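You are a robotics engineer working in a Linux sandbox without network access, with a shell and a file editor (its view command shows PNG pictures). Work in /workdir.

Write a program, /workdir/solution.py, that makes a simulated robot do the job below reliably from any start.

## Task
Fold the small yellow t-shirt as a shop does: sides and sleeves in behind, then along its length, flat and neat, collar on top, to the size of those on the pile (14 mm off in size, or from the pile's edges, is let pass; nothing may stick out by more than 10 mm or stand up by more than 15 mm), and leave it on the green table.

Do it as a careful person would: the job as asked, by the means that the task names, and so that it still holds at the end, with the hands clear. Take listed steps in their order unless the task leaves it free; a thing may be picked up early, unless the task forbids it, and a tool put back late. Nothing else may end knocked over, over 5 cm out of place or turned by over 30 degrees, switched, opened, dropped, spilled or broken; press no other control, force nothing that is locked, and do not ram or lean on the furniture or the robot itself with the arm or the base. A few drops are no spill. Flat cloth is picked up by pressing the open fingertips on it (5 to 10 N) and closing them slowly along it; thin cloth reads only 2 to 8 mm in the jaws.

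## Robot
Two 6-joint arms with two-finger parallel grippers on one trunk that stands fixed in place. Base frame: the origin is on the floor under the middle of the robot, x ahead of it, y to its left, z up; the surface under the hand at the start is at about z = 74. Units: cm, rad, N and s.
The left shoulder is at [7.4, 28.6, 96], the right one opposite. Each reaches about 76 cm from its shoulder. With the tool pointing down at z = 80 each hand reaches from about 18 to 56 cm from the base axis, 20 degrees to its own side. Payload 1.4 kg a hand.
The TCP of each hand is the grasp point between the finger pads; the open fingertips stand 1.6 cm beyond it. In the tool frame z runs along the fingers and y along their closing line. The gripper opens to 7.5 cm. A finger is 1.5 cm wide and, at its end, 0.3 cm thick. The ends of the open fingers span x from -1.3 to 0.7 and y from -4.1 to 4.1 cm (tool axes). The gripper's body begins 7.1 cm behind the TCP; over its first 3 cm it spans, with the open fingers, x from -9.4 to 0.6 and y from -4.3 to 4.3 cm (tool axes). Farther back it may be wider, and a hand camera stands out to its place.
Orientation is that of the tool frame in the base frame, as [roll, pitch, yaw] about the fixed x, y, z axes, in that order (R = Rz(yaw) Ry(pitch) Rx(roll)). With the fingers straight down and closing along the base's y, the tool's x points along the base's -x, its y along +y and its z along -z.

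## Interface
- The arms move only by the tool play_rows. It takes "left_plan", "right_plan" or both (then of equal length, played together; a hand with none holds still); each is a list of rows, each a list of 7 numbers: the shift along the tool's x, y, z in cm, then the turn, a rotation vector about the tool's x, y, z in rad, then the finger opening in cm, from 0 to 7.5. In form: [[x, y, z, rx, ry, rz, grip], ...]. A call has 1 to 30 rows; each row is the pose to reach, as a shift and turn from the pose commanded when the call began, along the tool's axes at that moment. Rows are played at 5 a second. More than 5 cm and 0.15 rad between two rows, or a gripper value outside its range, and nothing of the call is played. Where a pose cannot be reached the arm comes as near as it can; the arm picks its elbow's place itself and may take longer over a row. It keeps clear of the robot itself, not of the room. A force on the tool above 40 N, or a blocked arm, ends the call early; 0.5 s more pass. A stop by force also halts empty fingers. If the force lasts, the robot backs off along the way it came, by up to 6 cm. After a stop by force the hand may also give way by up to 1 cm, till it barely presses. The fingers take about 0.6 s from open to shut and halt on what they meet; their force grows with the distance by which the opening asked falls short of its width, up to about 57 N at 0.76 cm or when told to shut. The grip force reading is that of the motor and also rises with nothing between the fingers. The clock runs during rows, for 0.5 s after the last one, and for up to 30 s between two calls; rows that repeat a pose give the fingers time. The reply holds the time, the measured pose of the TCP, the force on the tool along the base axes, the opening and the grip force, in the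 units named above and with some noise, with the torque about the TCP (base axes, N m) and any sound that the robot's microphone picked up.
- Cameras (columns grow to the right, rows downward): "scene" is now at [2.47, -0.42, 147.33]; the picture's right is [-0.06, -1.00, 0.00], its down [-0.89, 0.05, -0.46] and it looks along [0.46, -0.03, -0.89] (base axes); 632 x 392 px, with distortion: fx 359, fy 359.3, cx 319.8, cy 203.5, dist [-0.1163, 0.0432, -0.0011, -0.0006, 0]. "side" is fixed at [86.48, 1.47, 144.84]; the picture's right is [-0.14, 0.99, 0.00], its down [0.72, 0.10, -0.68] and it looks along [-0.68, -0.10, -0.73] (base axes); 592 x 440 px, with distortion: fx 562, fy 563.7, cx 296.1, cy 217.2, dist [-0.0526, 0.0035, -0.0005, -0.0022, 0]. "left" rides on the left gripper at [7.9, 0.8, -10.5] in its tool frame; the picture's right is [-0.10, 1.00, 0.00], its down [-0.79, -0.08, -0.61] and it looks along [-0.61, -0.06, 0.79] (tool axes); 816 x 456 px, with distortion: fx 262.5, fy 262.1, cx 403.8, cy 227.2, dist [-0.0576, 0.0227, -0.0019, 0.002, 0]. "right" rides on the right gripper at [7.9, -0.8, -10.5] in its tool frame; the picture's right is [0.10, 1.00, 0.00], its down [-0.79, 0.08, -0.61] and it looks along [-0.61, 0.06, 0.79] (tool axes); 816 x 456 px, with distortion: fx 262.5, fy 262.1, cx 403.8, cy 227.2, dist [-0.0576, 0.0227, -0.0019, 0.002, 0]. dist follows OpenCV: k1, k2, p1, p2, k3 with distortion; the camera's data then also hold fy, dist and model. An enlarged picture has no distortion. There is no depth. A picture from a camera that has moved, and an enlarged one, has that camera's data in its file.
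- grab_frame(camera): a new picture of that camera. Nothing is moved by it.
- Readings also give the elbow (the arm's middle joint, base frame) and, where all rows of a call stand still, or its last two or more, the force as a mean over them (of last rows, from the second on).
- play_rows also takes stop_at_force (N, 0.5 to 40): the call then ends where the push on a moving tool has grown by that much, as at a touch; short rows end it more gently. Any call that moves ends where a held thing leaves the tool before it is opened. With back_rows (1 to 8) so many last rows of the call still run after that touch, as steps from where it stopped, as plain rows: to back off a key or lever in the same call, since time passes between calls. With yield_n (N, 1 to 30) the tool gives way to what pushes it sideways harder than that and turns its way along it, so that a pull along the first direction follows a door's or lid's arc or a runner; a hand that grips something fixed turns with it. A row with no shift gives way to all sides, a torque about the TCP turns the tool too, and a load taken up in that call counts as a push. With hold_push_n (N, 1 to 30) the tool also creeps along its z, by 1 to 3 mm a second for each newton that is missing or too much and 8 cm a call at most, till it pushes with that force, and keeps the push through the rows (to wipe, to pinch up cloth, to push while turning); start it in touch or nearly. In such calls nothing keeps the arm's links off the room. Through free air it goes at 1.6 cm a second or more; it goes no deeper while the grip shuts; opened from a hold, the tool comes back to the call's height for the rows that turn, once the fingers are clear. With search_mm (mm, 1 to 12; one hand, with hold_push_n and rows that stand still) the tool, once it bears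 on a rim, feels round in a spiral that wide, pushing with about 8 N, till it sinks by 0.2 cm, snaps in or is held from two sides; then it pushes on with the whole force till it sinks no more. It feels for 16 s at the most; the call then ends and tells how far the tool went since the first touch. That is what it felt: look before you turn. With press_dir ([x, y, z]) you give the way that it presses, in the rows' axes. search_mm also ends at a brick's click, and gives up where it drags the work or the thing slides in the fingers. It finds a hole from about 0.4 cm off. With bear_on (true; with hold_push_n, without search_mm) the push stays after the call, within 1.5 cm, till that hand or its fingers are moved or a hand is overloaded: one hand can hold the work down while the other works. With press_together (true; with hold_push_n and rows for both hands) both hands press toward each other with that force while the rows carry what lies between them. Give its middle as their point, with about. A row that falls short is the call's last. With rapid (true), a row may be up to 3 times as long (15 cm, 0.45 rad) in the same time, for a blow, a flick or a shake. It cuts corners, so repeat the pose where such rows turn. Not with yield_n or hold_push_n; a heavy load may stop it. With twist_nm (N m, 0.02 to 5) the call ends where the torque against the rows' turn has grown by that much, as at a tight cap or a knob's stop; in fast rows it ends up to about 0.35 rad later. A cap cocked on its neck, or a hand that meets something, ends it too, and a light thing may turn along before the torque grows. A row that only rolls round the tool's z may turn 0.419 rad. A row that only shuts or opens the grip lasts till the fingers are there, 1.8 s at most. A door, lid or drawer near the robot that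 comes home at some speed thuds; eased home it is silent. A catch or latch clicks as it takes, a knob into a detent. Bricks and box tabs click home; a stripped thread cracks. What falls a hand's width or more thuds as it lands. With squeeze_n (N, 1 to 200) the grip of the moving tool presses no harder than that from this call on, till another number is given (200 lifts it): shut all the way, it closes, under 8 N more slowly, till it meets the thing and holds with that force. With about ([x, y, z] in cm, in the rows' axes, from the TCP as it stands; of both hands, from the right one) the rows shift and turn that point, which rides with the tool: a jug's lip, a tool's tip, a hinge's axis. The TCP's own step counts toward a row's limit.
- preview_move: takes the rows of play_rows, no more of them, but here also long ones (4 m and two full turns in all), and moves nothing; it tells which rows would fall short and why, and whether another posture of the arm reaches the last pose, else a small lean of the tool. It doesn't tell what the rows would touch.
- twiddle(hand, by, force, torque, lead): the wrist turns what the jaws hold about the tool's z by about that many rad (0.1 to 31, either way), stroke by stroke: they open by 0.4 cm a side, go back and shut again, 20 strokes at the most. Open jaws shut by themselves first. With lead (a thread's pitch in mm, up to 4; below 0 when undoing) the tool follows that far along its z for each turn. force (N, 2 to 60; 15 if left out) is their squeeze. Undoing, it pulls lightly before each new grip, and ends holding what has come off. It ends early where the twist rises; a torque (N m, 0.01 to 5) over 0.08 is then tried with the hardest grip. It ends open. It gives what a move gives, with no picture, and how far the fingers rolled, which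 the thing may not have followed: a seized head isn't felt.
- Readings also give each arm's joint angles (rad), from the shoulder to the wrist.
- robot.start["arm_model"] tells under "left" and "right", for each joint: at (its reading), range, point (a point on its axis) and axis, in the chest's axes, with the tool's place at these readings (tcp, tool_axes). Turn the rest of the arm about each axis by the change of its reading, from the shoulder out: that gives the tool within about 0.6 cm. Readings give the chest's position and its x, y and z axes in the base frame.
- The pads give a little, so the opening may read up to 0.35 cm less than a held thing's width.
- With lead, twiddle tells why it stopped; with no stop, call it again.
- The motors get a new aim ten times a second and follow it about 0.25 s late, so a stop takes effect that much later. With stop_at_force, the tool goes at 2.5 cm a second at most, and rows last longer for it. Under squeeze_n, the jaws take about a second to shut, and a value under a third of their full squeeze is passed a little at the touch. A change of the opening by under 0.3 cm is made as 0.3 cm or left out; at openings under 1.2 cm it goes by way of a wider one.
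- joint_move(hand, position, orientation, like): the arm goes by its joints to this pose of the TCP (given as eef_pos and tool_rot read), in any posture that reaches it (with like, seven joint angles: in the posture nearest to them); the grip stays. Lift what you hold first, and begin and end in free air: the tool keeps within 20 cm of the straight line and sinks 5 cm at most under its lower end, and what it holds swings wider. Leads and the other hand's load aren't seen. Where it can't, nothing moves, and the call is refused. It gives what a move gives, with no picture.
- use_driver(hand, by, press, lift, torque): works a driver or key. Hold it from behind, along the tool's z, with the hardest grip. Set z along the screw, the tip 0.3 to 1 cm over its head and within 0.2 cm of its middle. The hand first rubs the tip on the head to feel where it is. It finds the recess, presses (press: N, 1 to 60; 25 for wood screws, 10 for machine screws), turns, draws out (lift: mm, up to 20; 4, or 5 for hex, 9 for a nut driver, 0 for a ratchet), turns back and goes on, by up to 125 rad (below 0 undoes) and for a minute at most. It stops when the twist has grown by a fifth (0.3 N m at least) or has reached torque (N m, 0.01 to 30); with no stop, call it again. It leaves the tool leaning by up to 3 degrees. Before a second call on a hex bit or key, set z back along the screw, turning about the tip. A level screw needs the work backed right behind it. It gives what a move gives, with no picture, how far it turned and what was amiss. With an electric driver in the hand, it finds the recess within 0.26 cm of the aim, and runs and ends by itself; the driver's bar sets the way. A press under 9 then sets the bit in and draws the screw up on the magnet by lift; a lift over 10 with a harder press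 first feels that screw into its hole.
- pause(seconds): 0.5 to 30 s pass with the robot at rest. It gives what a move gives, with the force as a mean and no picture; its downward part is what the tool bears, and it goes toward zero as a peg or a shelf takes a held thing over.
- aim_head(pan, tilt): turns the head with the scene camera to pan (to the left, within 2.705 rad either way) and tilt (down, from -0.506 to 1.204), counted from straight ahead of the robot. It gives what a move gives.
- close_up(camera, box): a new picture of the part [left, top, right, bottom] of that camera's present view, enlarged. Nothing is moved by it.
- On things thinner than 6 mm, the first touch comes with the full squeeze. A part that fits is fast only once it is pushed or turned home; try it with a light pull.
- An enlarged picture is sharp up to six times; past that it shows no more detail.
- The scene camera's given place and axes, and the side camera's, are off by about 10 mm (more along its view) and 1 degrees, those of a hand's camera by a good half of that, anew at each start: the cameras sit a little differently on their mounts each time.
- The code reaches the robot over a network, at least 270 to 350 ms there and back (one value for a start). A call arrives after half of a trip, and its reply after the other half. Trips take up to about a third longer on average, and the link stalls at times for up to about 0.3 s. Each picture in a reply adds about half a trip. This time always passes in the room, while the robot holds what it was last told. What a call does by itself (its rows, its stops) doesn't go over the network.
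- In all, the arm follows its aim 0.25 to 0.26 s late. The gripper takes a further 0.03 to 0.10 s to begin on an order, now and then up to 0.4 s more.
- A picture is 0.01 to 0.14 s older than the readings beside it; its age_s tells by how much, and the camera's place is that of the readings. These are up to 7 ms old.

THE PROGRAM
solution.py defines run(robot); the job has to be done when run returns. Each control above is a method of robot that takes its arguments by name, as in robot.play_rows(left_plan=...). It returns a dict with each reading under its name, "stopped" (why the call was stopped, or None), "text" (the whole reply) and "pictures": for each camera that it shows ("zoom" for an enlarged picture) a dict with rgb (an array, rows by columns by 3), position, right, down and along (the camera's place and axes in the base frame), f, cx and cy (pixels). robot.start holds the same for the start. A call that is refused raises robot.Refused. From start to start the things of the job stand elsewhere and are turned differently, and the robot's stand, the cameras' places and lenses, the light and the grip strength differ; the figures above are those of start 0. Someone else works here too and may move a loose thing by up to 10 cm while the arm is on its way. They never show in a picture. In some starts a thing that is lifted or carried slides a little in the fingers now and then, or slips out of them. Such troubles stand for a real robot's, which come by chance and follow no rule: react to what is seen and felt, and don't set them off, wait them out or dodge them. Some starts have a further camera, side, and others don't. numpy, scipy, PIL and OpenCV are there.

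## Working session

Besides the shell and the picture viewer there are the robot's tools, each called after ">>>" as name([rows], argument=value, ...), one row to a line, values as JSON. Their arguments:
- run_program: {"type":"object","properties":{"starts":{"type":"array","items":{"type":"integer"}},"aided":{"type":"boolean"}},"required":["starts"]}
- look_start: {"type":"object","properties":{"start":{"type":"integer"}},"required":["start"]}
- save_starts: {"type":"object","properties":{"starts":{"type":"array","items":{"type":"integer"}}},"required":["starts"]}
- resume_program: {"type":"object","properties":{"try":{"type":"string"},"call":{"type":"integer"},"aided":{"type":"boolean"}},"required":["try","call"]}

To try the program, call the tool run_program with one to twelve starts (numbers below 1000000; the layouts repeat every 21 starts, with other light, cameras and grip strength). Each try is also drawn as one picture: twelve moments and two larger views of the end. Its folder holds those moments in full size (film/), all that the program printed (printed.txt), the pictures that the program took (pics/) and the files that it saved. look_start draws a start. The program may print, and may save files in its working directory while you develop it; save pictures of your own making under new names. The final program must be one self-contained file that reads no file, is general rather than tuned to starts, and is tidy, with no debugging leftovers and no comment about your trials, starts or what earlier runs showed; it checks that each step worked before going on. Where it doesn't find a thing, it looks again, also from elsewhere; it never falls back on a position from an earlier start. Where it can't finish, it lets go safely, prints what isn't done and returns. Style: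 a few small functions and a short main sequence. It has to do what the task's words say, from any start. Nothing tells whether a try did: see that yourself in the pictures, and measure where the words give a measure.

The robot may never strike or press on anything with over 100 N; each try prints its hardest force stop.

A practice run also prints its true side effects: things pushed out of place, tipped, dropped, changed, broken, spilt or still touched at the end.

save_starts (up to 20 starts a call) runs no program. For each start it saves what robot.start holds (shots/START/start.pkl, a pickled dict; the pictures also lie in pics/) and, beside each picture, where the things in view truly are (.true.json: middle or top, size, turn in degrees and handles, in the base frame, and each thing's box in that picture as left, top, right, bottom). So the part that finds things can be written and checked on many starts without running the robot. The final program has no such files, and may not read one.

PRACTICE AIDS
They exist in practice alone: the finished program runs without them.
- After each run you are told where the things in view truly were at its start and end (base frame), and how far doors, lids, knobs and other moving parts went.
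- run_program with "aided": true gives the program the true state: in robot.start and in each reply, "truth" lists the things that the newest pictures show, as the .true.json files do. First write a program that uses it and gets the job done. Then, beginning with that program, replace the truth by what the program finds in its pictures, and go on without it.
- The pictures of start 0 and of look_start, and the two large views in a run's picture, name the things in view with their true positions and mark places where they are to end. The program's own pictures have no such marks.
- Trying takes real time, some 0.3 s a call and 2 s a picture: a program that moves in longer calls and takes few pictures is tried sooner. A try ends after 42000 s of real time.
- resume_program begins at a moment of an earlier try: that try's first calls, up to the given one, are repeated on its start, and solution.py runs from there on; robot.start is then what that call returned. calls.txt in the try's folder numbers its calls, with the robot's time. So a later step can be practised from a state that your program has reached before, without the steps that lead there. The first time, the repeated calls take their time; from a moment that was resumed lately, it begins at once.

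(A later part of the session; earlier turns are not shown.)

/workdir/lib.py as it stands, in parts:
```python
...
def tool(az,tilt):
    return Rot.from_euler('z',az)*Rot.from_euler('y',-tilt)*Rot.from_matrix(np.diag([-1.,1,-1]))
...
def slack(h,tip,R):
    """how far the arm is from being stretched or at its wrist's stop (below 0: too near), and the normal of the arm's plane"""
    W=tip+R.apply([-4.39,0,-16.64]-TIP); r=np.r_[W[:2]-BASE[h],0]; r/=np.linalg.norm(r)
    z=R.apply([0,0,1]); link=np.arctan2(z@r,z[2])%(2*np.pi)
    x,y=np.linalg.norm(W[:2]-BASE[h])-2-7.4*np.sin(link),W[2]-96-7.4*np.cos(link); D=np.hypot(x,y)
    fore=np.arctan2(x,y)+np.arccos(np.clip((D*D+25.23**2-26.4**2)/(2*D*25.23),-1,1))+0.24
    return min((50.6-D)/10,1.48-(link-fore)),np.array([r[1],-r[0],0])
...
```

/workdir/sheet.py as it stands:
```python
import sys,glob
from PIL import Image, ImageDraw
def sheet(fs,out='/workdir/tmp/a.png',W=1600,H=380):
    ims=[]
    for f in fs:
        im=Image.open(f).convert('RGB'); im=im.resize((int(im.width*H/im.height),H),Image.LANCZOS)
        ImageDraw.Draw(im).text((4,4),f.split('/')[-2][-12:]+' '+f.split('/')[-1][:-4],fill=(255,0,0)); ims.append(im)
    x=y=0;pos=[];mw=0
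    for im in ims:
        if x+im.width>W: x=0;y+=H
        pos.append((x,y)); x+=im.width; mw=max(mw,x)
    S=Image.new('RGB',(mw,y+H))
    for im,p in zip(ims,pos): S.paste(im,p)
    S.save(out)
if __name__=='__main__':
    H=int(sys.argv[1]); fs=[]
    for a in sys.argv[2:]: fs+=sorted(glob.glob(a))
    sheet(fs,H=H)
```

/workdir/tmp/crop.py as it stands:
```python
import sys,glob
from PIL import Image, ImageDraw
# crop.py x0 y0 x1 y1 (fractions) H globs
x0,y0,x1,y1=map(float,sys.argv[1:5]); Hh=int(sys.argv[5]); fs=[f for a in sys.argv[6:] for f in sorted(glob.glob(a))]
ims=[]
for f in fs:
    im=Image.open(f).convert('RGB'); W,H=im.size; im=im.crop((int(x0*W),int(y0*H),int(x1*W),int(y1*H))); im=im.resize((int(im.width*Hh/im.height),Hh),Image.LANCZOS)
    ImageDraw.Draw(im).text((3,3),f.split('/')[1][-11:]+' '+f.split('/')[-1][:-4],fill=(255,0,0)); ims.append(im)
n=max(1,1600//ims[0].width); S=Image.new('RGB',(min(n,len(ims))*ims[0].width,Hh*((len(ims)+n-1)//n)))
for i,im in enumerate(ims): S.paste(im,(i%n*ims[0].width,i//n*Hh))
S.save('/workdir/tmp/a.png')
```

View /workdir/tmp/a.png

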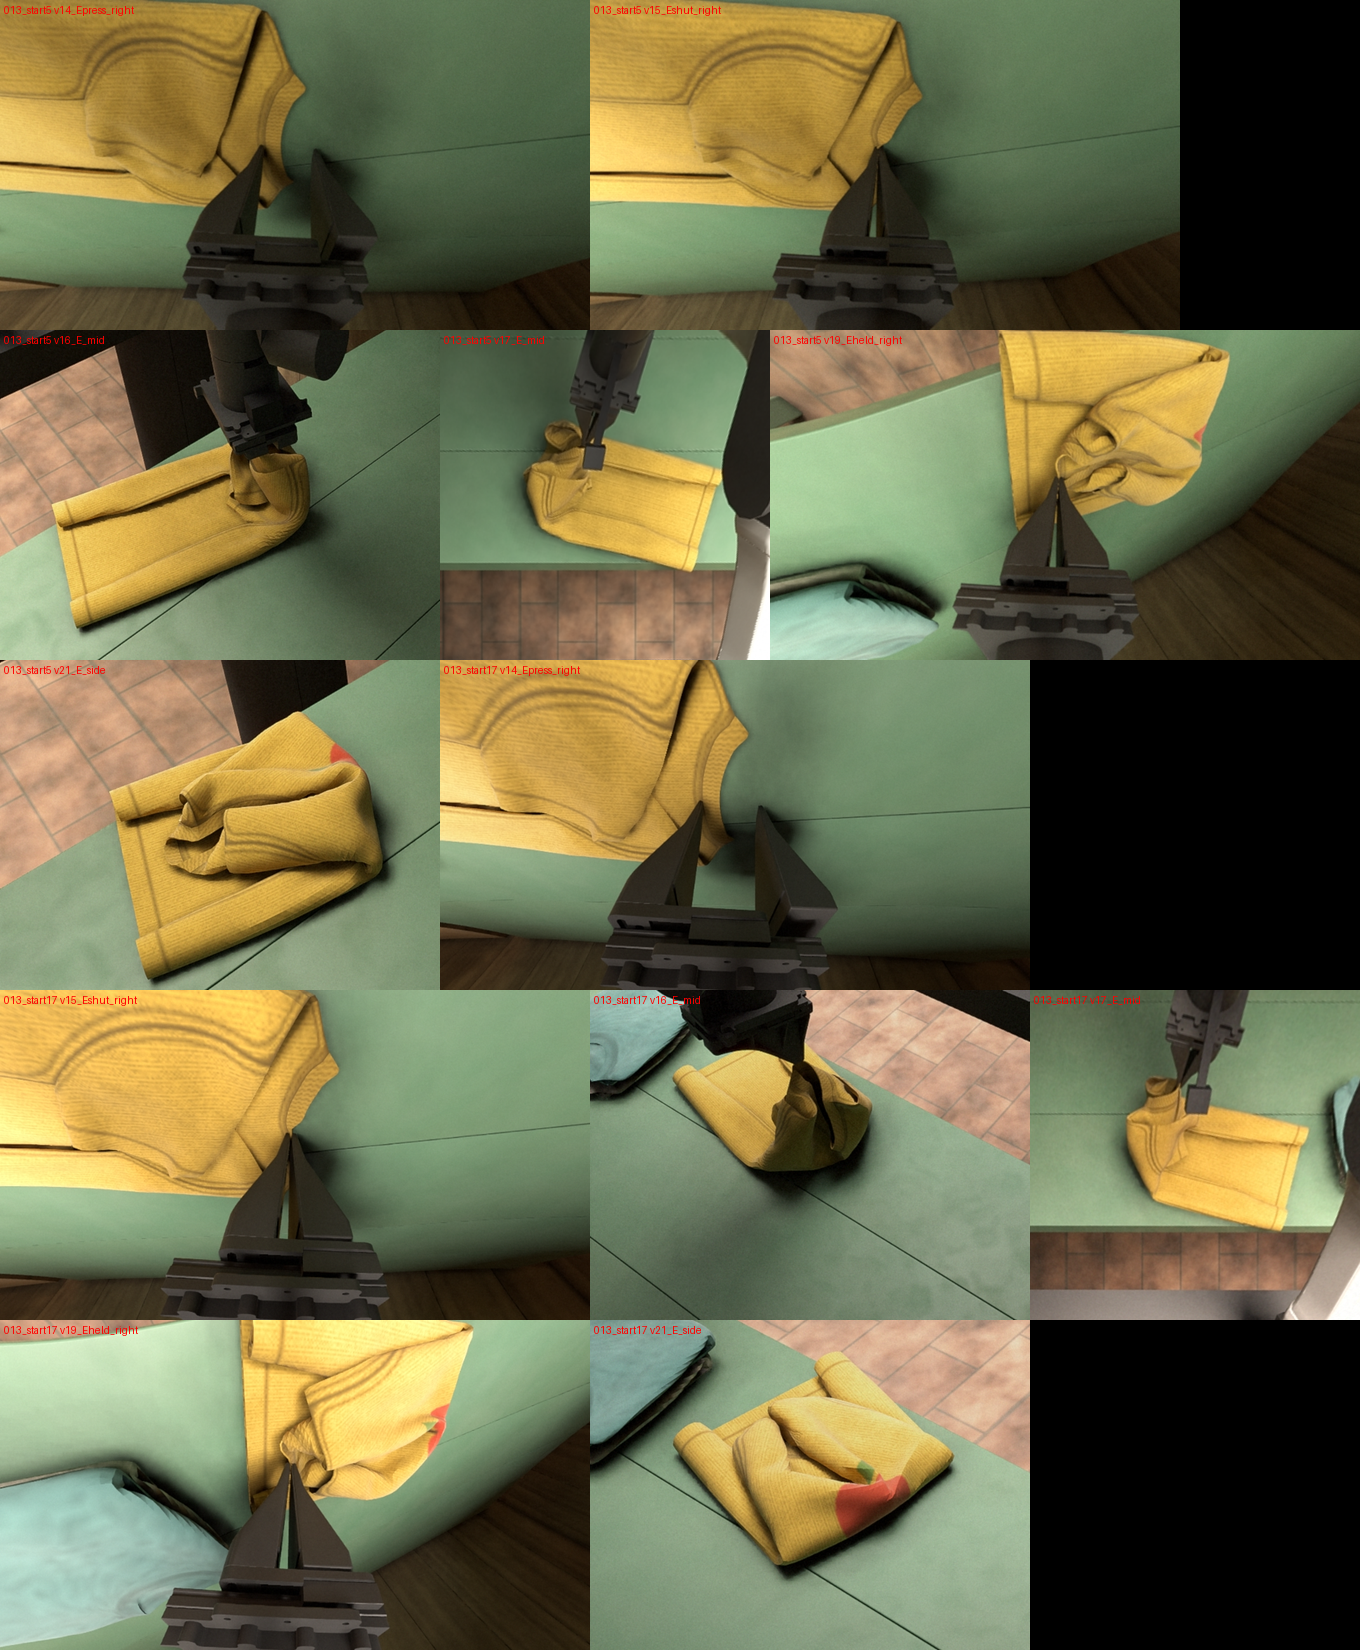

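```bash
cd /workdir && cat > tmp/t11.py <<'E'
import sys; sys.path.insert(0,'/workdir')
from lib import *
print('max x of tip, left hand at y; rows az, cols tilt')
for y in (6.5,):
  for az in (0,15,30,45,60,75,90):
    row=[]
    for t in (0.3,0.45,0.6,0.7):
        xs=[x for x in np.arange(35,75,0.25) if slack('left',np.array([x,y,74.]),tool(-np.radians(az),t))[0]>-0.02]
        row.append(max(xs))
    print(y,az,row)
print('right hand, az 0.., at y')
for y in (-35,-25,-15):
    print(y,[max(x for x in np.arange(35,75,0.25) if slack('right',np.array([x,y,74.]),tool(np.radians(az),0.65))[0]>-0.02) for az in(0,30,45,60,90)])
E
python3 tmp/t11.py; python3 tmp/crop.py .15 .1 .85 .9 400 'runs/013_start5/v*_L.png' 'runs/013_start17/v*_L.png' 'runs/013_start11/v*_L.png' 'runs/013_start1/v*_L.png'; cp tmp/a.png tmp/b.png;  python3 sheet.py 290 runs/013_start{3,13,15,5,17,1}/v*_Lpress_right.png; for k in 3 13 15 5; do grep -A9 "FOLD 1" runs/013_start$k/log.txt | cut -c1-130; done
```

```text
max x of tip, left hand at y; rows az, cols tilt
6.5 0 [np.float64(56.0), np.float64(59.75), np.float64(63.75), np.float64(66.25)]
6.5 15 [np.float64(56.25), np.float64(60.5), np.float64(64.5), np.float64(67.0)]
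6.5 30 [np.float64(56.25), np.float64(60.5), np.float64(64.5), np.float64(67.0)]
6.5 45 [np.float64(56.0), np.float64(60.0), np.float64(63.75), np.float64(66.0)]
6.5 60 [np.float64(55.75), np.float64(59.0), np.float64(62.25), np.float64(64.0)]
6.5 75 [np.float64(55.0), np.float64(57.75), np.float64(60.0), np.float64(61.5)]
6.5 90 [np.float64(54.5), np.float64(56.0), np.float64(57.25), np.float64(58.0)]
right hand, az 0.., at y
-35 [np.float64(70.0), np.float64(68.0), np.float64(65.75), np.float64(62.75), np.float64(55.75)]
-25 [np.float64(70.0), np.float64(69.0), np.float64(67.25), np.float64(64.75), np.float64(58.25)]
-15 [np.float64(68.25), np.float64(68.0), np.float64(66.75), np.float64(64.75), np.float64(58.75)]
FOLD 1 tilts 0.5 0.35 26.0 19.4 dip 2.0 high 0.55 yaw 0.15 lean 0.45 sweep False end (-0.3, 1.7) up 3.0
[87s/1129] go r tip [ 58.59 -28.77  83.81] F [-3.4, -0.2, 0.4] w 4.03 ff 0.1 
   sight right at [ 58.69 -28.69  83.9 ] off [ 1.83 -0.54 -0.25] turn [ 3.9  2.3 -4.2] q 1.00 n 284
[90s/1137] over r tip [58.33 -3.62 78.86] F [0.4, 0.7, 0.4] w 4.03 ff 0.1 
   sight right at [58.17 -3.9  78.38] off [ 1.68 -0.82 -0.73] turn [ 2.5  1.6 -3.3] q 1.00 n 330
[92s/1144] near r tip [58.12 -4.06 75.71] F [-0.6, -0.6, 0.4] w 4.03 ff 0.0 
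[94s/1162] press r tip [59.2  -3.41 74.17] F [0.8, -0.2, 4.1] w 4.03 ff 0.8 
[95s/1184] more r tip [59.21 -3.22 74.15] F [-0.1, 0.7, 7.7] w 4.03 ff 0.6 
[98s/1245] shut r tip [59.93 -4.75 74.14] F [-0.3, 1.9, 7.6] w 0.0 ff 41.2 
[100s/1275] rise r tip [ 58.28 -15.36  82.93] F [2.3, 0.5, 0.7] w 0.0 ff 41.1 
FOLD 1 tilts 0.4 0.35 26.0 19.4 dip 2.0 high 0.55 yaw 0.15 lean 0.45 sweep False end (-0.3, 1.7) up 3.0
[85s/1103] go r tip [ 57.94 -30.25  83.59] F [-3.8, 0.8, 1.0] w 3.9 ff 0.0 
   sight right at [ 58.15 -30.98  83.87] off [ 1.1  -0.22  0.  ] turn [ 2.3 -2.1 -0.8] q 1.00 n 285
[88s/1111] over r tip [56.73 -5.55 78.84] F [0.5, 0.3, 0.7] w 3.9 ff 0.1 
   sight right at [56.35 -4.78 78.75] off [ 0.73  0.55 -0.09] turn [ 1.8 -1.9 -0.5] q 1.00 n 207
[91s/1120] near r tip [56.58 -5.51 75.31] F [-3.9, -2.5, -0.4] w 3.9 ff 0.1 
[93s/1146] press r tip [57.   -5.47 74.16] F [2.3, 0.9, 6.2] w 3.9 ff 0.2 
[96s/1217] shut r tip [58.08 -7.51 74.18] F [1.0, 1.5, 4.0] w 0.0 ff 45.3 
[97s/1246] rise r tip [56.99 -8.63 76.93] F [0.6, 0.5, -0.1] w 0.0 ff 45.6 stopped in row 4 (right hand): the held thing left the 
      ! ['stopped in row 4 (right hand): the held thing left the tool; the commanded pose is now the measured one']
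FOLD 1 tilts 0.3 0.1 26.0 19.4 dip 1.0 high 0.55 yaw 0.15 lean 0.45 sweep False end (-0.3, 1.7) up 1.0
[84s/1119] go r tip [ 50.51 -24.68  83.36] F [-3.2, 0.7, 0.1] w 4.03 ff 0.0 
   sight right at [ 50.47 -24.3   83.61] off [-1.73 -1.22 -0.1 ] turn [ 0.6  2.8 -0.7] q 1.00 n 299
[87s/1131] over r tip [49.71  0.45 78.21] F [-1.6, -1.5, -0.4] w 4.03 ff 0.2 
   sight right at [49.34 -0.11 77.86] off [-2.09 -1.77 -0.46] turn [-1.1  1.9 -0. ] q 1.00 n 203
[88s/1137] near r tip [50.2   0.39 76.91] F [-0.1, 0.8, 0.1] w 4.03 ff 0.1 
[91s/1160] press r tip [50.11  0.16 74.29] F [-0.1, 0.9, 9.3] w 4.03 ff 0.3 
[94s/1213] shut r tip [50.86 -1.34 74.34] F [0.5, 2.6, 8.7] w 0.14 ff 0.1 
[96s/1236] rise r tip [ 49.89 -11.44  81.55] F [0.8, -0.5, -0.8] w 0.0 ff 39.0 
   PICK [26.21 19.4 ] shift [-0.08 -0.14  0.03  0.  ] 1.0
FOLD 1 tilts 0.5 0.4 26.0 19.4 dip 1.0 high 0.55 yaw 0.15 lean 0.45 sweep False end (-0.3, 1.7) up 1.0
[84s/1077] go r tip [ 59.8  -30.45  83.03] F [-4.1, 0.3, -0.6] w 4.0 ff 0.0 
   sight right at [ 59.82 -30.25  82.65] off [-2.07  0.47 -0.6 ] turn [ 0.8  3.6 -2.7] q 0.99 n 283
[86s/1085] over r tip [59.15 -5.59 79.13] F [0.2, -0.1, 1.1] w 4.0 ff 0.1 
   sight right at [59.06 -5.99 79.09] off [-2.17  0.06 -0.63] turn [-1.5  2.7 -1.7] q 1.00 n 295
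[89s/1092] near r tip [59.05 -5.87 75.39] F [-1.2, -1.0, 0.9] w 4.0 ff 0.1 
[91s/1119] press r tip [60.03 -5.29 74.4 ] F [0.6, 0.2, 6.4] w 4.0 ff 0.2 
[93s/1176] shut r tip [60.84 -7.05 74.46] F [0.3, 1.7, 4.1] w 0.18 ff 53.5 
[96s/1234] rise r tip [ 59.73 -17.29  81.87] F [2.6, 0.9, -0.7] w 0.17 ff 52.8 
   PICK [26.81 19.77] shift [0.25 0.21 0.03 0.  ] 1.0
```

View /workdir/tmp/b.png

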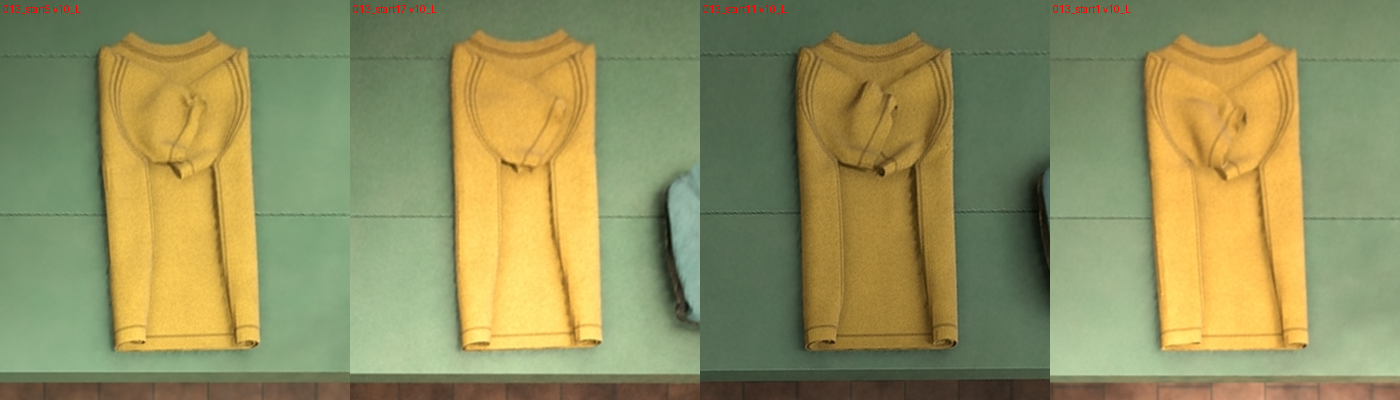

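View /workdir/tmp/a.png

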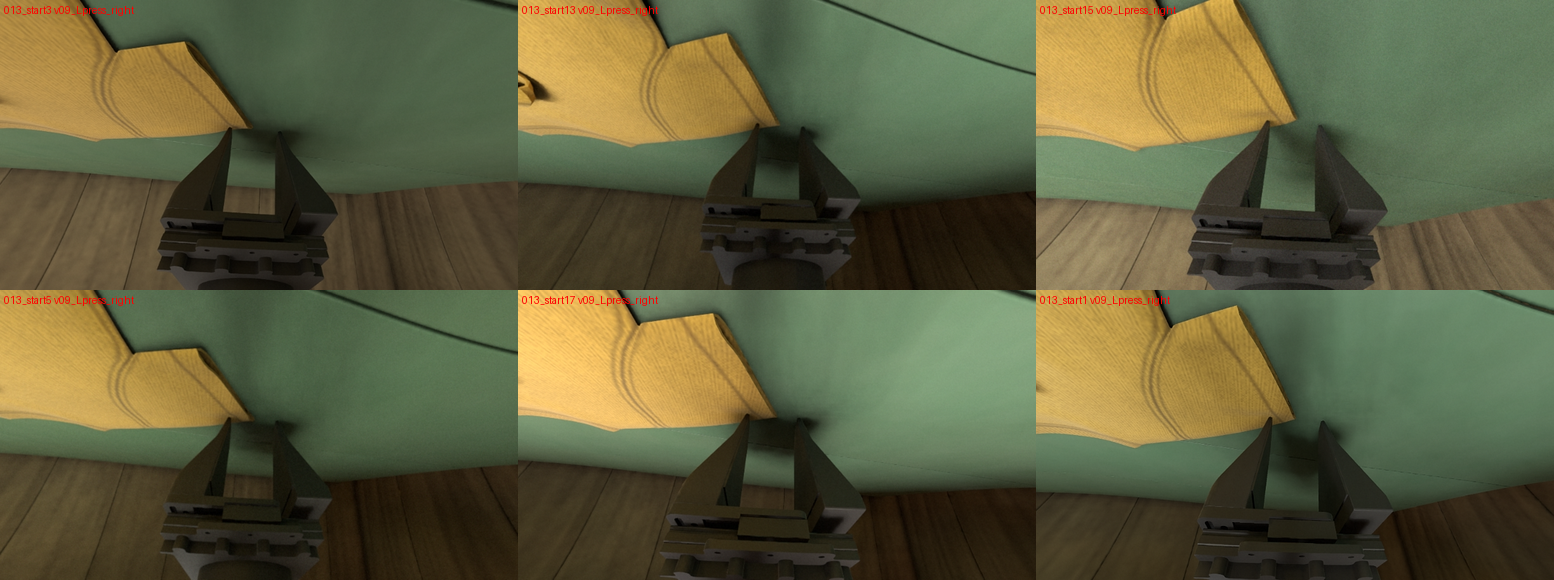

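```bash
cd /workdir && ls && cat lib.py
```

```text
__pycache__
exp.py
ids.py
kin.py
lib.py
mk.sh
pics
rep.py
runs
sheet.py
shots
solution.py
start0
steps.py
steps_old.py
tmp
import time
import cv2
import numpy as np
from scipy.spatial.transform import Rotation as Rot
from scipy.spatial import cKDTree
from scipy.optimize import least_squares
from scipy.ndimage import median_filter
TZ=74.0
np.set_printoptions(precision=2,suppress=True)
def log(*a):
    with open('log.txt','a') as f: print(*a,file=f)
BASE={'left':np.array([6.,30]),'right':np.array([6.,-30])}
TIP=np.array([0.5,0,1.6])
def tool(az,tilt):
    return Rot.from_euler('z',az)*Rot.from_euler('y',-tilt)*Rot.from_matrix(np.diag([-1.,1,-1]))
def project(p,X):
    d=np.asarray(X,float)-p['position']; z=d@p['along']
    x,y=d@p['right']/z,d@p['down']/z
    if p.get('dist') is not None:
        k1,k2,p1,p2,k3=p['dist']; r=np.minimum(x*x+y*y,4); g=1+k1*r+k2*r*r
        x,y=x*g+2*p1*x*y+p2*(r+2*x*x),y*g+p1*(r+2*y*y)+2*p2*x*y
    return np.stack([p['cx']+p['f']*x,p['cy']+p.get('fy',p['f'])*y],-1)
def ortho(p,c,half=30,res=0.1,z=TZ+0.3):
    s=np.arange(half,-half,-res); X,Y=np.meshgrid(c[0]+s,c[1]+s,indexing='ij')
    uv=project(p,np.stack([X,Y,np.full_like(X,z)],-1)).astype(np.float32)
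    return cv2.remap(np.ascontiguousarray(p['rgb']),uv[...,0],uv[...,1],cv2.INTER_LINEAR)
class Bot:
    def __init__(b,robot):
        b.r=robot; b.s=dict(robot.start); b.n=0; b.t0=time.time()
        if 'left_eef_pos' not in b.s: b.s.update(robot.pause(seconds=0.5))
        b.g={h:(0 if b.s[h+'_grip_width']<1.0 else b.s[h+'_grip_width']) for h in BASE}
        b.cam=None; b.fix=None; b.off={h:np.zeros(3) for h in BASE}; b.turn={h:Rot.identity() for h in BASE}; b.tipv={}
        b.cmd={h:b.pose(h)+(b.g[h],) for h in BASE}
    def pose(b,h):
        R=Rot.from_euler('xyz',b.s[h+'_tool_rot']); return np.array(b.s[h+'_eef_pos'])+R.apply(TIP),R
    def log(b,tag,hs):
        for h in hs:
            p,R=b.pose(h)
            log(f"[{b.s['t']:.0f}s/{time.time()-b.t0:.0f}] {tag} {h[0]} tip {np.round(p+b.off[h],2)} F {b.s[h+'_force']} w {b.s[h+'_grip_width']} ff {b.s[h+'_finger_force']}",b.s['stopped'] or '')
    def at(b,h): return b.pose(h)[0]+b.off[h]
    def go(b,ways,step=3.0,tag='go',fine=False,**kw):
        """ways: hand -> list of (tip, R[, grip]); equal lengths"""
        P={}
        for h in ways:
            lag=b.cmd[h][0]-b.pose(h)[0] if fine else 0
            P[h]=[b.cmd[h]]
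            for w in ways[h]: P[h].append((np.array(w[0],float)-b.off[h]+lag,b.turn[h].inv()*w[1],w[2] if len(w)>2 else P[h][-1][2]))
        b.run(P,step,tag,**kw)
    def by(b,h,moves,step=3.0,tag='by',**kw):
        p,R,g=b.cmd[h]; b.run({h:[b.cmd[h]]+[(p+d,R,w) for d,w in moves]},step,tag,**kw)
    def run(b,P,step,tag,**kw):
        D={h:[] for h in P}; P={h:P[h][:1]+[(p,eased(h,p,R),g) for p,R,g in P[h][1:]] for h in P}
        for i in range(len(next(iter(P.values())))-1):
            n=int(np.ceil(max(max(np.linalg.norm(P[h][i+1][0]-P[h][i][0])/step,(P[h][i][1].inv()*P[h][i+1][1]).magnitude()/0.12,1e-3) for h in P)))
            for h in P:
                (p0,R0,g0),(p1,R1,g1)=P[h][i],P[h][i+1]; w=(R0.inv()*R1).as_rotvec()
                D[h]+=[(p0+(p1-p0)*k/n,R0*Rot.from_rotvec(w*k/n),g0+(g1-g0)*k/n) for k in range(1,n+1)]
        for a in range(0,len(next(iter(D.values()))),30):
            plans={}
            for h in P:
                p0,R0,_=b.cmd[h]; t0=p0-R0.apply(TIP)
                plans[h+'_plan']=[[float(v) for v in np.r_[R0.inv().apply(p-R.apply(TIP)-t0),(R0.inv()*R).as_rotvec(),np.clip(g,0,7.5)]] for p,R,g in D[h][a:a+30]]
                b.cmd[h]=D[h][a:a+30][-1]
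            b.s.update(b.r.play_rows(**plans,**kw)); b.log(tag,P)
            odd=[l for l in b.s['text'].split('\n') if not l.startswith(('left_','right_','t:','chest','head','left joints','right joints'))]
            if odd or b.s['stopped']:
                log('      !',odd)
                for h in P: b.cmd[h]=b.pose(h)+(b.cmd[h][2],)
                break
    def zoom(b,c,half=30,name=None,camera='scene',res=0.1):
        if camera!='scene' or b.cam is None:
            p=b.r.grab_frame(camera=camera)['pictures'][camera]
            if camera=='scene': b.cam=p
        else: p=b.cam
        uv=project(p,[[c[0]+i*half,c[1]+j*half,TZ] for i in(-1,1) for j in(-1,1)])
        H,W=p['rgb'].shape[:2]
        lo=np.clip(uv.min(0),0,[W-20,H-20]);hi=np.clip(uv.max(0),20,[W,H])
        r=b.r.close_up(camera=camera,box=[int(v) for v in (*lo,*hi)]); p=r['pictures']['zoom']
        for o in r.get('truth') or []:
            if 'yellow' in o['name'] and name: log('   truth',name,{k:o[k] for k in o if k not in('name','box','centre')}); b.truth=o
        if camera=='scene' and b.fix: p=corrected(p,*b.fix)
        if name: b.save(ortho(p,c,half,res),name)
        return p
    def snap(b,camera,name):
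        p=b.r.grab_frame(camera=camera)['pictures'][camera]; b.save(p['rgb'],name+'_'+camera); return p
    def save(b,im,name):
        b.n+=1; cv2.imwrite(f'v{b.n:02d}_{name}.png',np.ascontiguousarray(im[...,::-1]))
    def head(b,c):
        b.s.update(b.r.aim_head(pan=float(np.arctan2(c[1],c[0]+3)),tilt=float(np.arctan2(148-TZ,np.hypot(*c[:2])-3)))); b.cam=None
    def sight(b,h,ref,name=None,keep=True):
        p=b.r.grab_frame(camera=h)['pictures'][h]; tip,R=b.pose(h); w=b.s[h+'_grip_width']
        if name: b.save(p['rgb'],name+'_'+h)
        first=h not in b.tipv
        if first:
            b.tipv[h]=finger_tips(p,tip,R,w); log('   tipv',b.tipv[h])
        seen=p['position']+R.apply(b.tipv[h]); x0=np.r_[b.off[h]+tip-seen,b.turn[h].as_rotvec()]
        x,q,n=register(p,seen,gripper_mask(p,seen,R,w),ref,x0,np.array([2,2,1.5,.06,.06,.06])*(1 if first else 0.5),45 if first else 32)
        off=seen+x[:3]-tip
        log(f'   sight {h} at {np.round(tip+off,2)} off {np.round(off,2)} turn {np.round(np.degrees(x[3:]),1)} q {q:.2f} n {n}')
        if keep: b.off[h]=off; b.turn[h]=Rot.from_rotvec(x[3:])
        return off
PARK={'left':([30,24,96],tool(-0.2,0)),'right':([18,-54,96],tool(-1.0,0))}
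def shirt_truth(s):
    o=[o for o in s['truth'] if 'yellow' in o['name']][0]
    c=np.array(o['own_corners'])[:,:2]; hem=(c[0]+c[1])/2; v=c[2]-c[3]; v/=np.linalg.norm(v)
    return hem,np.array([v[1],-v[0]]),v

HALF=[(0,0),(0,13.45),(20.45,13.6),(19.2,17.2),(26.3,21.7),(27.1,21.3),(31.2,14.3),(34.9,5.9),(35.9,4.7),(34.9,2.4),(34.65,0)]
SHAPE=np.array(HALF+[(a,-s) for a,s in HALF[-2::-1]])
def densify(poly,step=0.1):
    return np.vstack([np.linspace(a,b,max(2,int(np.linalg.norm(b-a)/step)),endpoint=False) for a,b in zip(poly[:-1],poly[1:])])
def rays(p,uv):
    K=np.array([[p['f'],0,p['cx']],[0,p.get('fy',p['f']),p['cy']],[0,0,1.]])
    d=np.zeros(5) if p.get('dist') is None else np.array(p['dist'],float)
    xy=cv2.undistortPoints(np.asarray(uv,float).reshape(-1,1,2),K,d).reshape(-1,2)
    return xy[:,:1]*p['right']+xy[:,1:]*p['down']+p['along']
def hit(o,d,z=TZ+0.25):
    return (o+d*((z-o[2])/np.minimum(d[:,2:],-1e-3)))[:,:2]
def chroma(rgb):
    """redness and blueness against the green table's own colour, and where there is light enough to tell"""
    r,g,b=cv2.split(cv2.GaussianBlur(rgb.astype(np.float32),(0,0),1.0)+1)
    red,blue,lit=np.log(r/g),np.log(b/g),np.maximum(r,g)>32; table=lit&(red<-0.07)&(blue<-0.08)
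    r0,b0=(np.median(red[table]),np.median(blue[table])) if table.sum()>200 else (-0.2,-0.27)
    return red-r0,blue-b0,lit
def colours(rgb):
    red,blue,lit=chroma(rgb)
    return lit&(red>0.2)&(blue<-0.25),lit&(red<0.1)&(blue>-0.15)&(blue<0.12)
def edge_pixels(p,reach=4,one=False):
    yellow,green=colours(p['rgb'])
    yellow=cv2.morphologyEx(yellow.astype(np.uint8),cv2.MORPH_OPEN,np.ones((3,3),np.uint8))
    green=cv2.morphologyEx(green.astype(np.uint8),cv2.MORPH_OPEN,np.ones((2,2),np.uint8))
    near=cv2.dilate(green,np.ones((2*reach+1,)*2,np.uint8)); H,W=yellow.shape
    cs=[c[:,0] for c in cv2.findContours(yellow,cv2.RETR_EXTERNAL,cv2.CHAIN_APPROX_NONE)[0] if cv2.contourArea(c)>400]
    cs=[c[(near[c[:,1],c[:,0]]>0)&(c.min(1)>2)&(c[:,0]<W-3)&(c[:,1]<H-3)] for c in cs]
    if one and cs: return max(cs,key=len)
    return np.vstack(cs) if cs else np.zeros((0,2),int)
def outline(p,z=TZ+0.25,one=False):
    return hit(p['position'],rays(p,edge_pixels(p,one=one)),z)
class Frame:
    def __init__(f,x,y,th,k=1.0): f.x=np.array([x,y,th,k]); f.o=np.array([x,y]); f.th=th; f.k=k; f.u=np.array([np.cos(th),np.sin(th)]); f.v=np.array([-f.u[1],f.u[0]])
    def __call__(f,a,s,z=0): return np.r_[f.o+f.k*(a*f.u+s*f.v),TZ+z]
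    def local(f,P): return np.c_[(P[:,:2]-f.o)@f.u,(P[:,:2]-f.o)@f.v]/f.k
    def world(f,Q): return f.o+f.k*(Q[:,:1]*f.u+Q[:,1:]*f.v)
def fit(P,ref,f0,scale=False,sig=(1.5,0.3)):
    T=cKDTree(ref); P=P[::max(1,len(P)//400)]; x=f0.x[:4 if scale else 3]
    mk=lambda x:Frame(*x) if scale else Frame(*x,f0.k)
    res=lambda x:T.query(mk(x).local(P))[0]
    for s in sig: x=least_squares(res,x,loss='cauchy',f_scale=s,x_scale=[1,1,.05,.05][:len(x)],max_nfev=30).x
    return mk(x),float((res(x)<0.5).mean())
def find_shirt(P):
    c=(P.min(0)+P.max(0))/2; ref=densify(SHAPE)
    return max((fit(P,ref,Frame(*(c-17.5*np.array([np.cos(t),np.sin(t)])),t),True) for t in(-0.3,0,0.3)),key=lambda r:r[1])
def finger_tips(p,tip,R,w):
    """middle of the fingertips in the tool's axes, from the camera"""
    red=cv2.GaussianBlur(p['rgb'][...,0].astype(np.float32),(0,0),0.7); uv=[]
    for y in(-1,1):
        u,v=project(p,tip+R.apply([0,y*(w/2+0.2),0])).astype(int)
        win=red[v-28:v+32,u-30:u+30]; n,lab=cv2.connectedComponents((win<0.66*np.median(win[:25])).astype(np.uint8))
        if not lab[-1].any(): return None
        ys,xs=np.nonzero(lab==np.bincount(lab[-1][lab[-1]>0]).argmax())
        if ys.min()==0: return None
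        uv.append([u-30+xs[ys<=ys.min()+2].mean(),v-28+ys.min()])
    d=R.inv().apply(rays(p,uv)); d/=np.linalg.norm(d[:,[0,2]],axis=1)[:,None]
    return d.mean(0)*(w+0.5)/(d[1,1]-d[0,1])
def gripper_mask(p,tip,R,w):
    m=np.zeros(p['rgb'].shape[:2],np.uint8)
    parts=[[(0.2,y*w/2,0.2),(0.2,y*(w/2+0.5),0.2),(-2,y*w/2,0),(-8,y*w/2,-7),(0.2,y*w/2,-8),(0.2,y*(w/2+2.4),-7)] for y in(-1,1)]
    parts.append([(x,y,z) for x,z in((0.3,-7.3),(1,-12)) for y in(-6.5,6.5)])
    for q in parts: cv2.fillConvexPoly(m,cv2.convexHull(project(p,tip+R.apply(q)).astype(np.int32)),1)
    return cv2.dilate(m,np.ones((13,13),np.uint8))>0
def register(p,tip,hidden,ref,x0,sd,reach=32):
    """error of the tip's place and of the hand's turn, from the cloth's outline in a hand picture"""
    uv=edge_pixels(p); d=rays(p,uv[~hidden[uv[:,1],uv[:,0]]]); d/=np.linalg.norm(d,axis=1)[:,None]
    d=d[(d[:,2]<-0.25)&(np.linalg.norm(hit(p['position'],d)-tip[:2],axis=1)<reach)]
    d=d[::max(1,len(d)//200)]; T=cKDTree(ref); arm=p['position']-tip; wt=np.sqrt(-d[:,2])
    def res(x):
        Q=Rot.from_rotvec(x[3:]); return T.query(hit(tip+x[:3]+Q.apply(arm),Q.apply(d)))[0]*wt
    x=x0
    for s,n in((1.5,30),(0.5,60),(0.2,100)):
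        x=least_squares(lambda x:np.r_[np.sqrt(np.log1p((res(x)/s)**2)*n/len(d)),(x-x0)/sd],x,x_scale=sd,max_nfev=25).x
    return x,float((res(x)<0.3).mean()),len(d)
def slack(h,tip,R):
    """how far the arm is from being stretched or at its wrist's stop (below 0: too near), and the normal of the arm's plane"""
    W=tip+R.apply([-4.39,0,-16.64]-TIP); r=np.r_[W[:2]-BASE[h],0]; r/=np.linalg.norm(r)
    z=R.apply([0,0,1]); link=np.arctan2(z@r,z[2])%(2*np.pi)
    x,y=np.linalg.norm(W[:2]-BASE[h])-2-7.4*np.sin(link),W[2]-96-7.4*np.cos(link); D=np.hypot(x,y)
    fore=np.arctan2(x,y)+np.arccos(np.clip((D*D+25.23**2-26.4**2)/(2*D*25.23),-1,1))+0.24
    return min((50.6-D)/10,1.48-(link-fore)),np.array([r[1],-r[0],0])
def eased(h,tip,R,spare=0.0):
    """R, leant outward no more than it takes to reach the point"""
    m,n=slack(h,tip,R); Q=R
    for t in np.arange(0.02,0.9,0.02):
        if m>=spare: break
        Q=Rot.from_rotvec(n*t)*R; m=slack(h,tip,Q)[0]
    return Q
def table_map(p,F,res=0.25):
    """near edge of the table (x) and the points of the pile's top"""
    c=F(17,-12)[:2]; im=cv2.GaussianBlur(ortho(p,c,55,res,TZ).astype(np.float32),(0,0),1.2)+2
    s=np.arange(55,-55,-res); X,Y=np.meshgrid(c[0]+s,c[1]+s,indexing='ij')
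    red,blue=np.log(im[...,0]/im[...,1]),np.log(im[...,2]/im[...,1]); seen=im.max(2)>20
    top=seen&(X>F.o[0])&(X<F.o[0]+35)&(np.abs(Y-F.o[1])<30)&(red<0); r0,b0=np.median(red[top]),np.median(blue[top])
    table=(seen&(red<r0+0.15))|(blue<b0-0.25)
    band=np.abs(Y[0]-F.o[1])<16; front=X[:,0]<F.o[0]+6
    edge=X[front,0][np.argmin(median_filter(table[front][:,band].mean(1),11)>0.5)]+1.45
    other=(seen&(blue>b0+0.11)&(red<r0+0.1)&(X>edge+3)&(X<edge+45)&(Y<F.o[1])).astype(np.uint8)
    n,lab,st,_=cv2.connectedComponentsWithStats(cv2.morphologyEx(other,cv2.MORPH_OPEN,np.ones((7,7),np.uint8)))
    if n<2: return edge,None
    k=lab==1+st[1:,4].argmax(); o=p['position']
    return edge,hit(o,np.c_[X[k],Y[k],np.full(k.sum(),TZ)]-o,TZ+3.5)

def corrected(p,about,x):
    Q=Rot.from_rotvec(x[3:]); return {**p,'position':about+x[:3]+Q.apply(p['position']-about),**{k:Q.apply(p[k]) for k in('right','down','along')}}
def calibrate(p,F):
    """height and lean of the head camera, from the known outline of the flat shirt"""
    d=rays(p,edge_pixels(p,one=True)); d=d[::max(1,len(d)//400)]; T=cKDTree(densify(SHAPE)); c=F(17,0); arm=p['position']-c
    sd=np.array([2,2,1.5,.025,.025,.03]); G=Frame(*(c[:2]-17*F.u),F.th)
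    def res(x):
        Q=Rot.from_rotvec(x[3:]); return T.query(G.local(hit(c+x[:3]+Q.apply(arm),Q.apply(d),TZ+0.4)))[0]
    x=least_squares(lambda x:np.r_[np.sqrt(np.log1p((res(x)/0.2)**2)*150/len(d)),x/sd],np.zeros(6),x_scale=sd,max_nfev=40).x
    log('   calib',x[:3],np.degrees(x[3:]),np.median(res(x)).round(3),(res(x)<0.3).mean().round(2))
    return c,x
```

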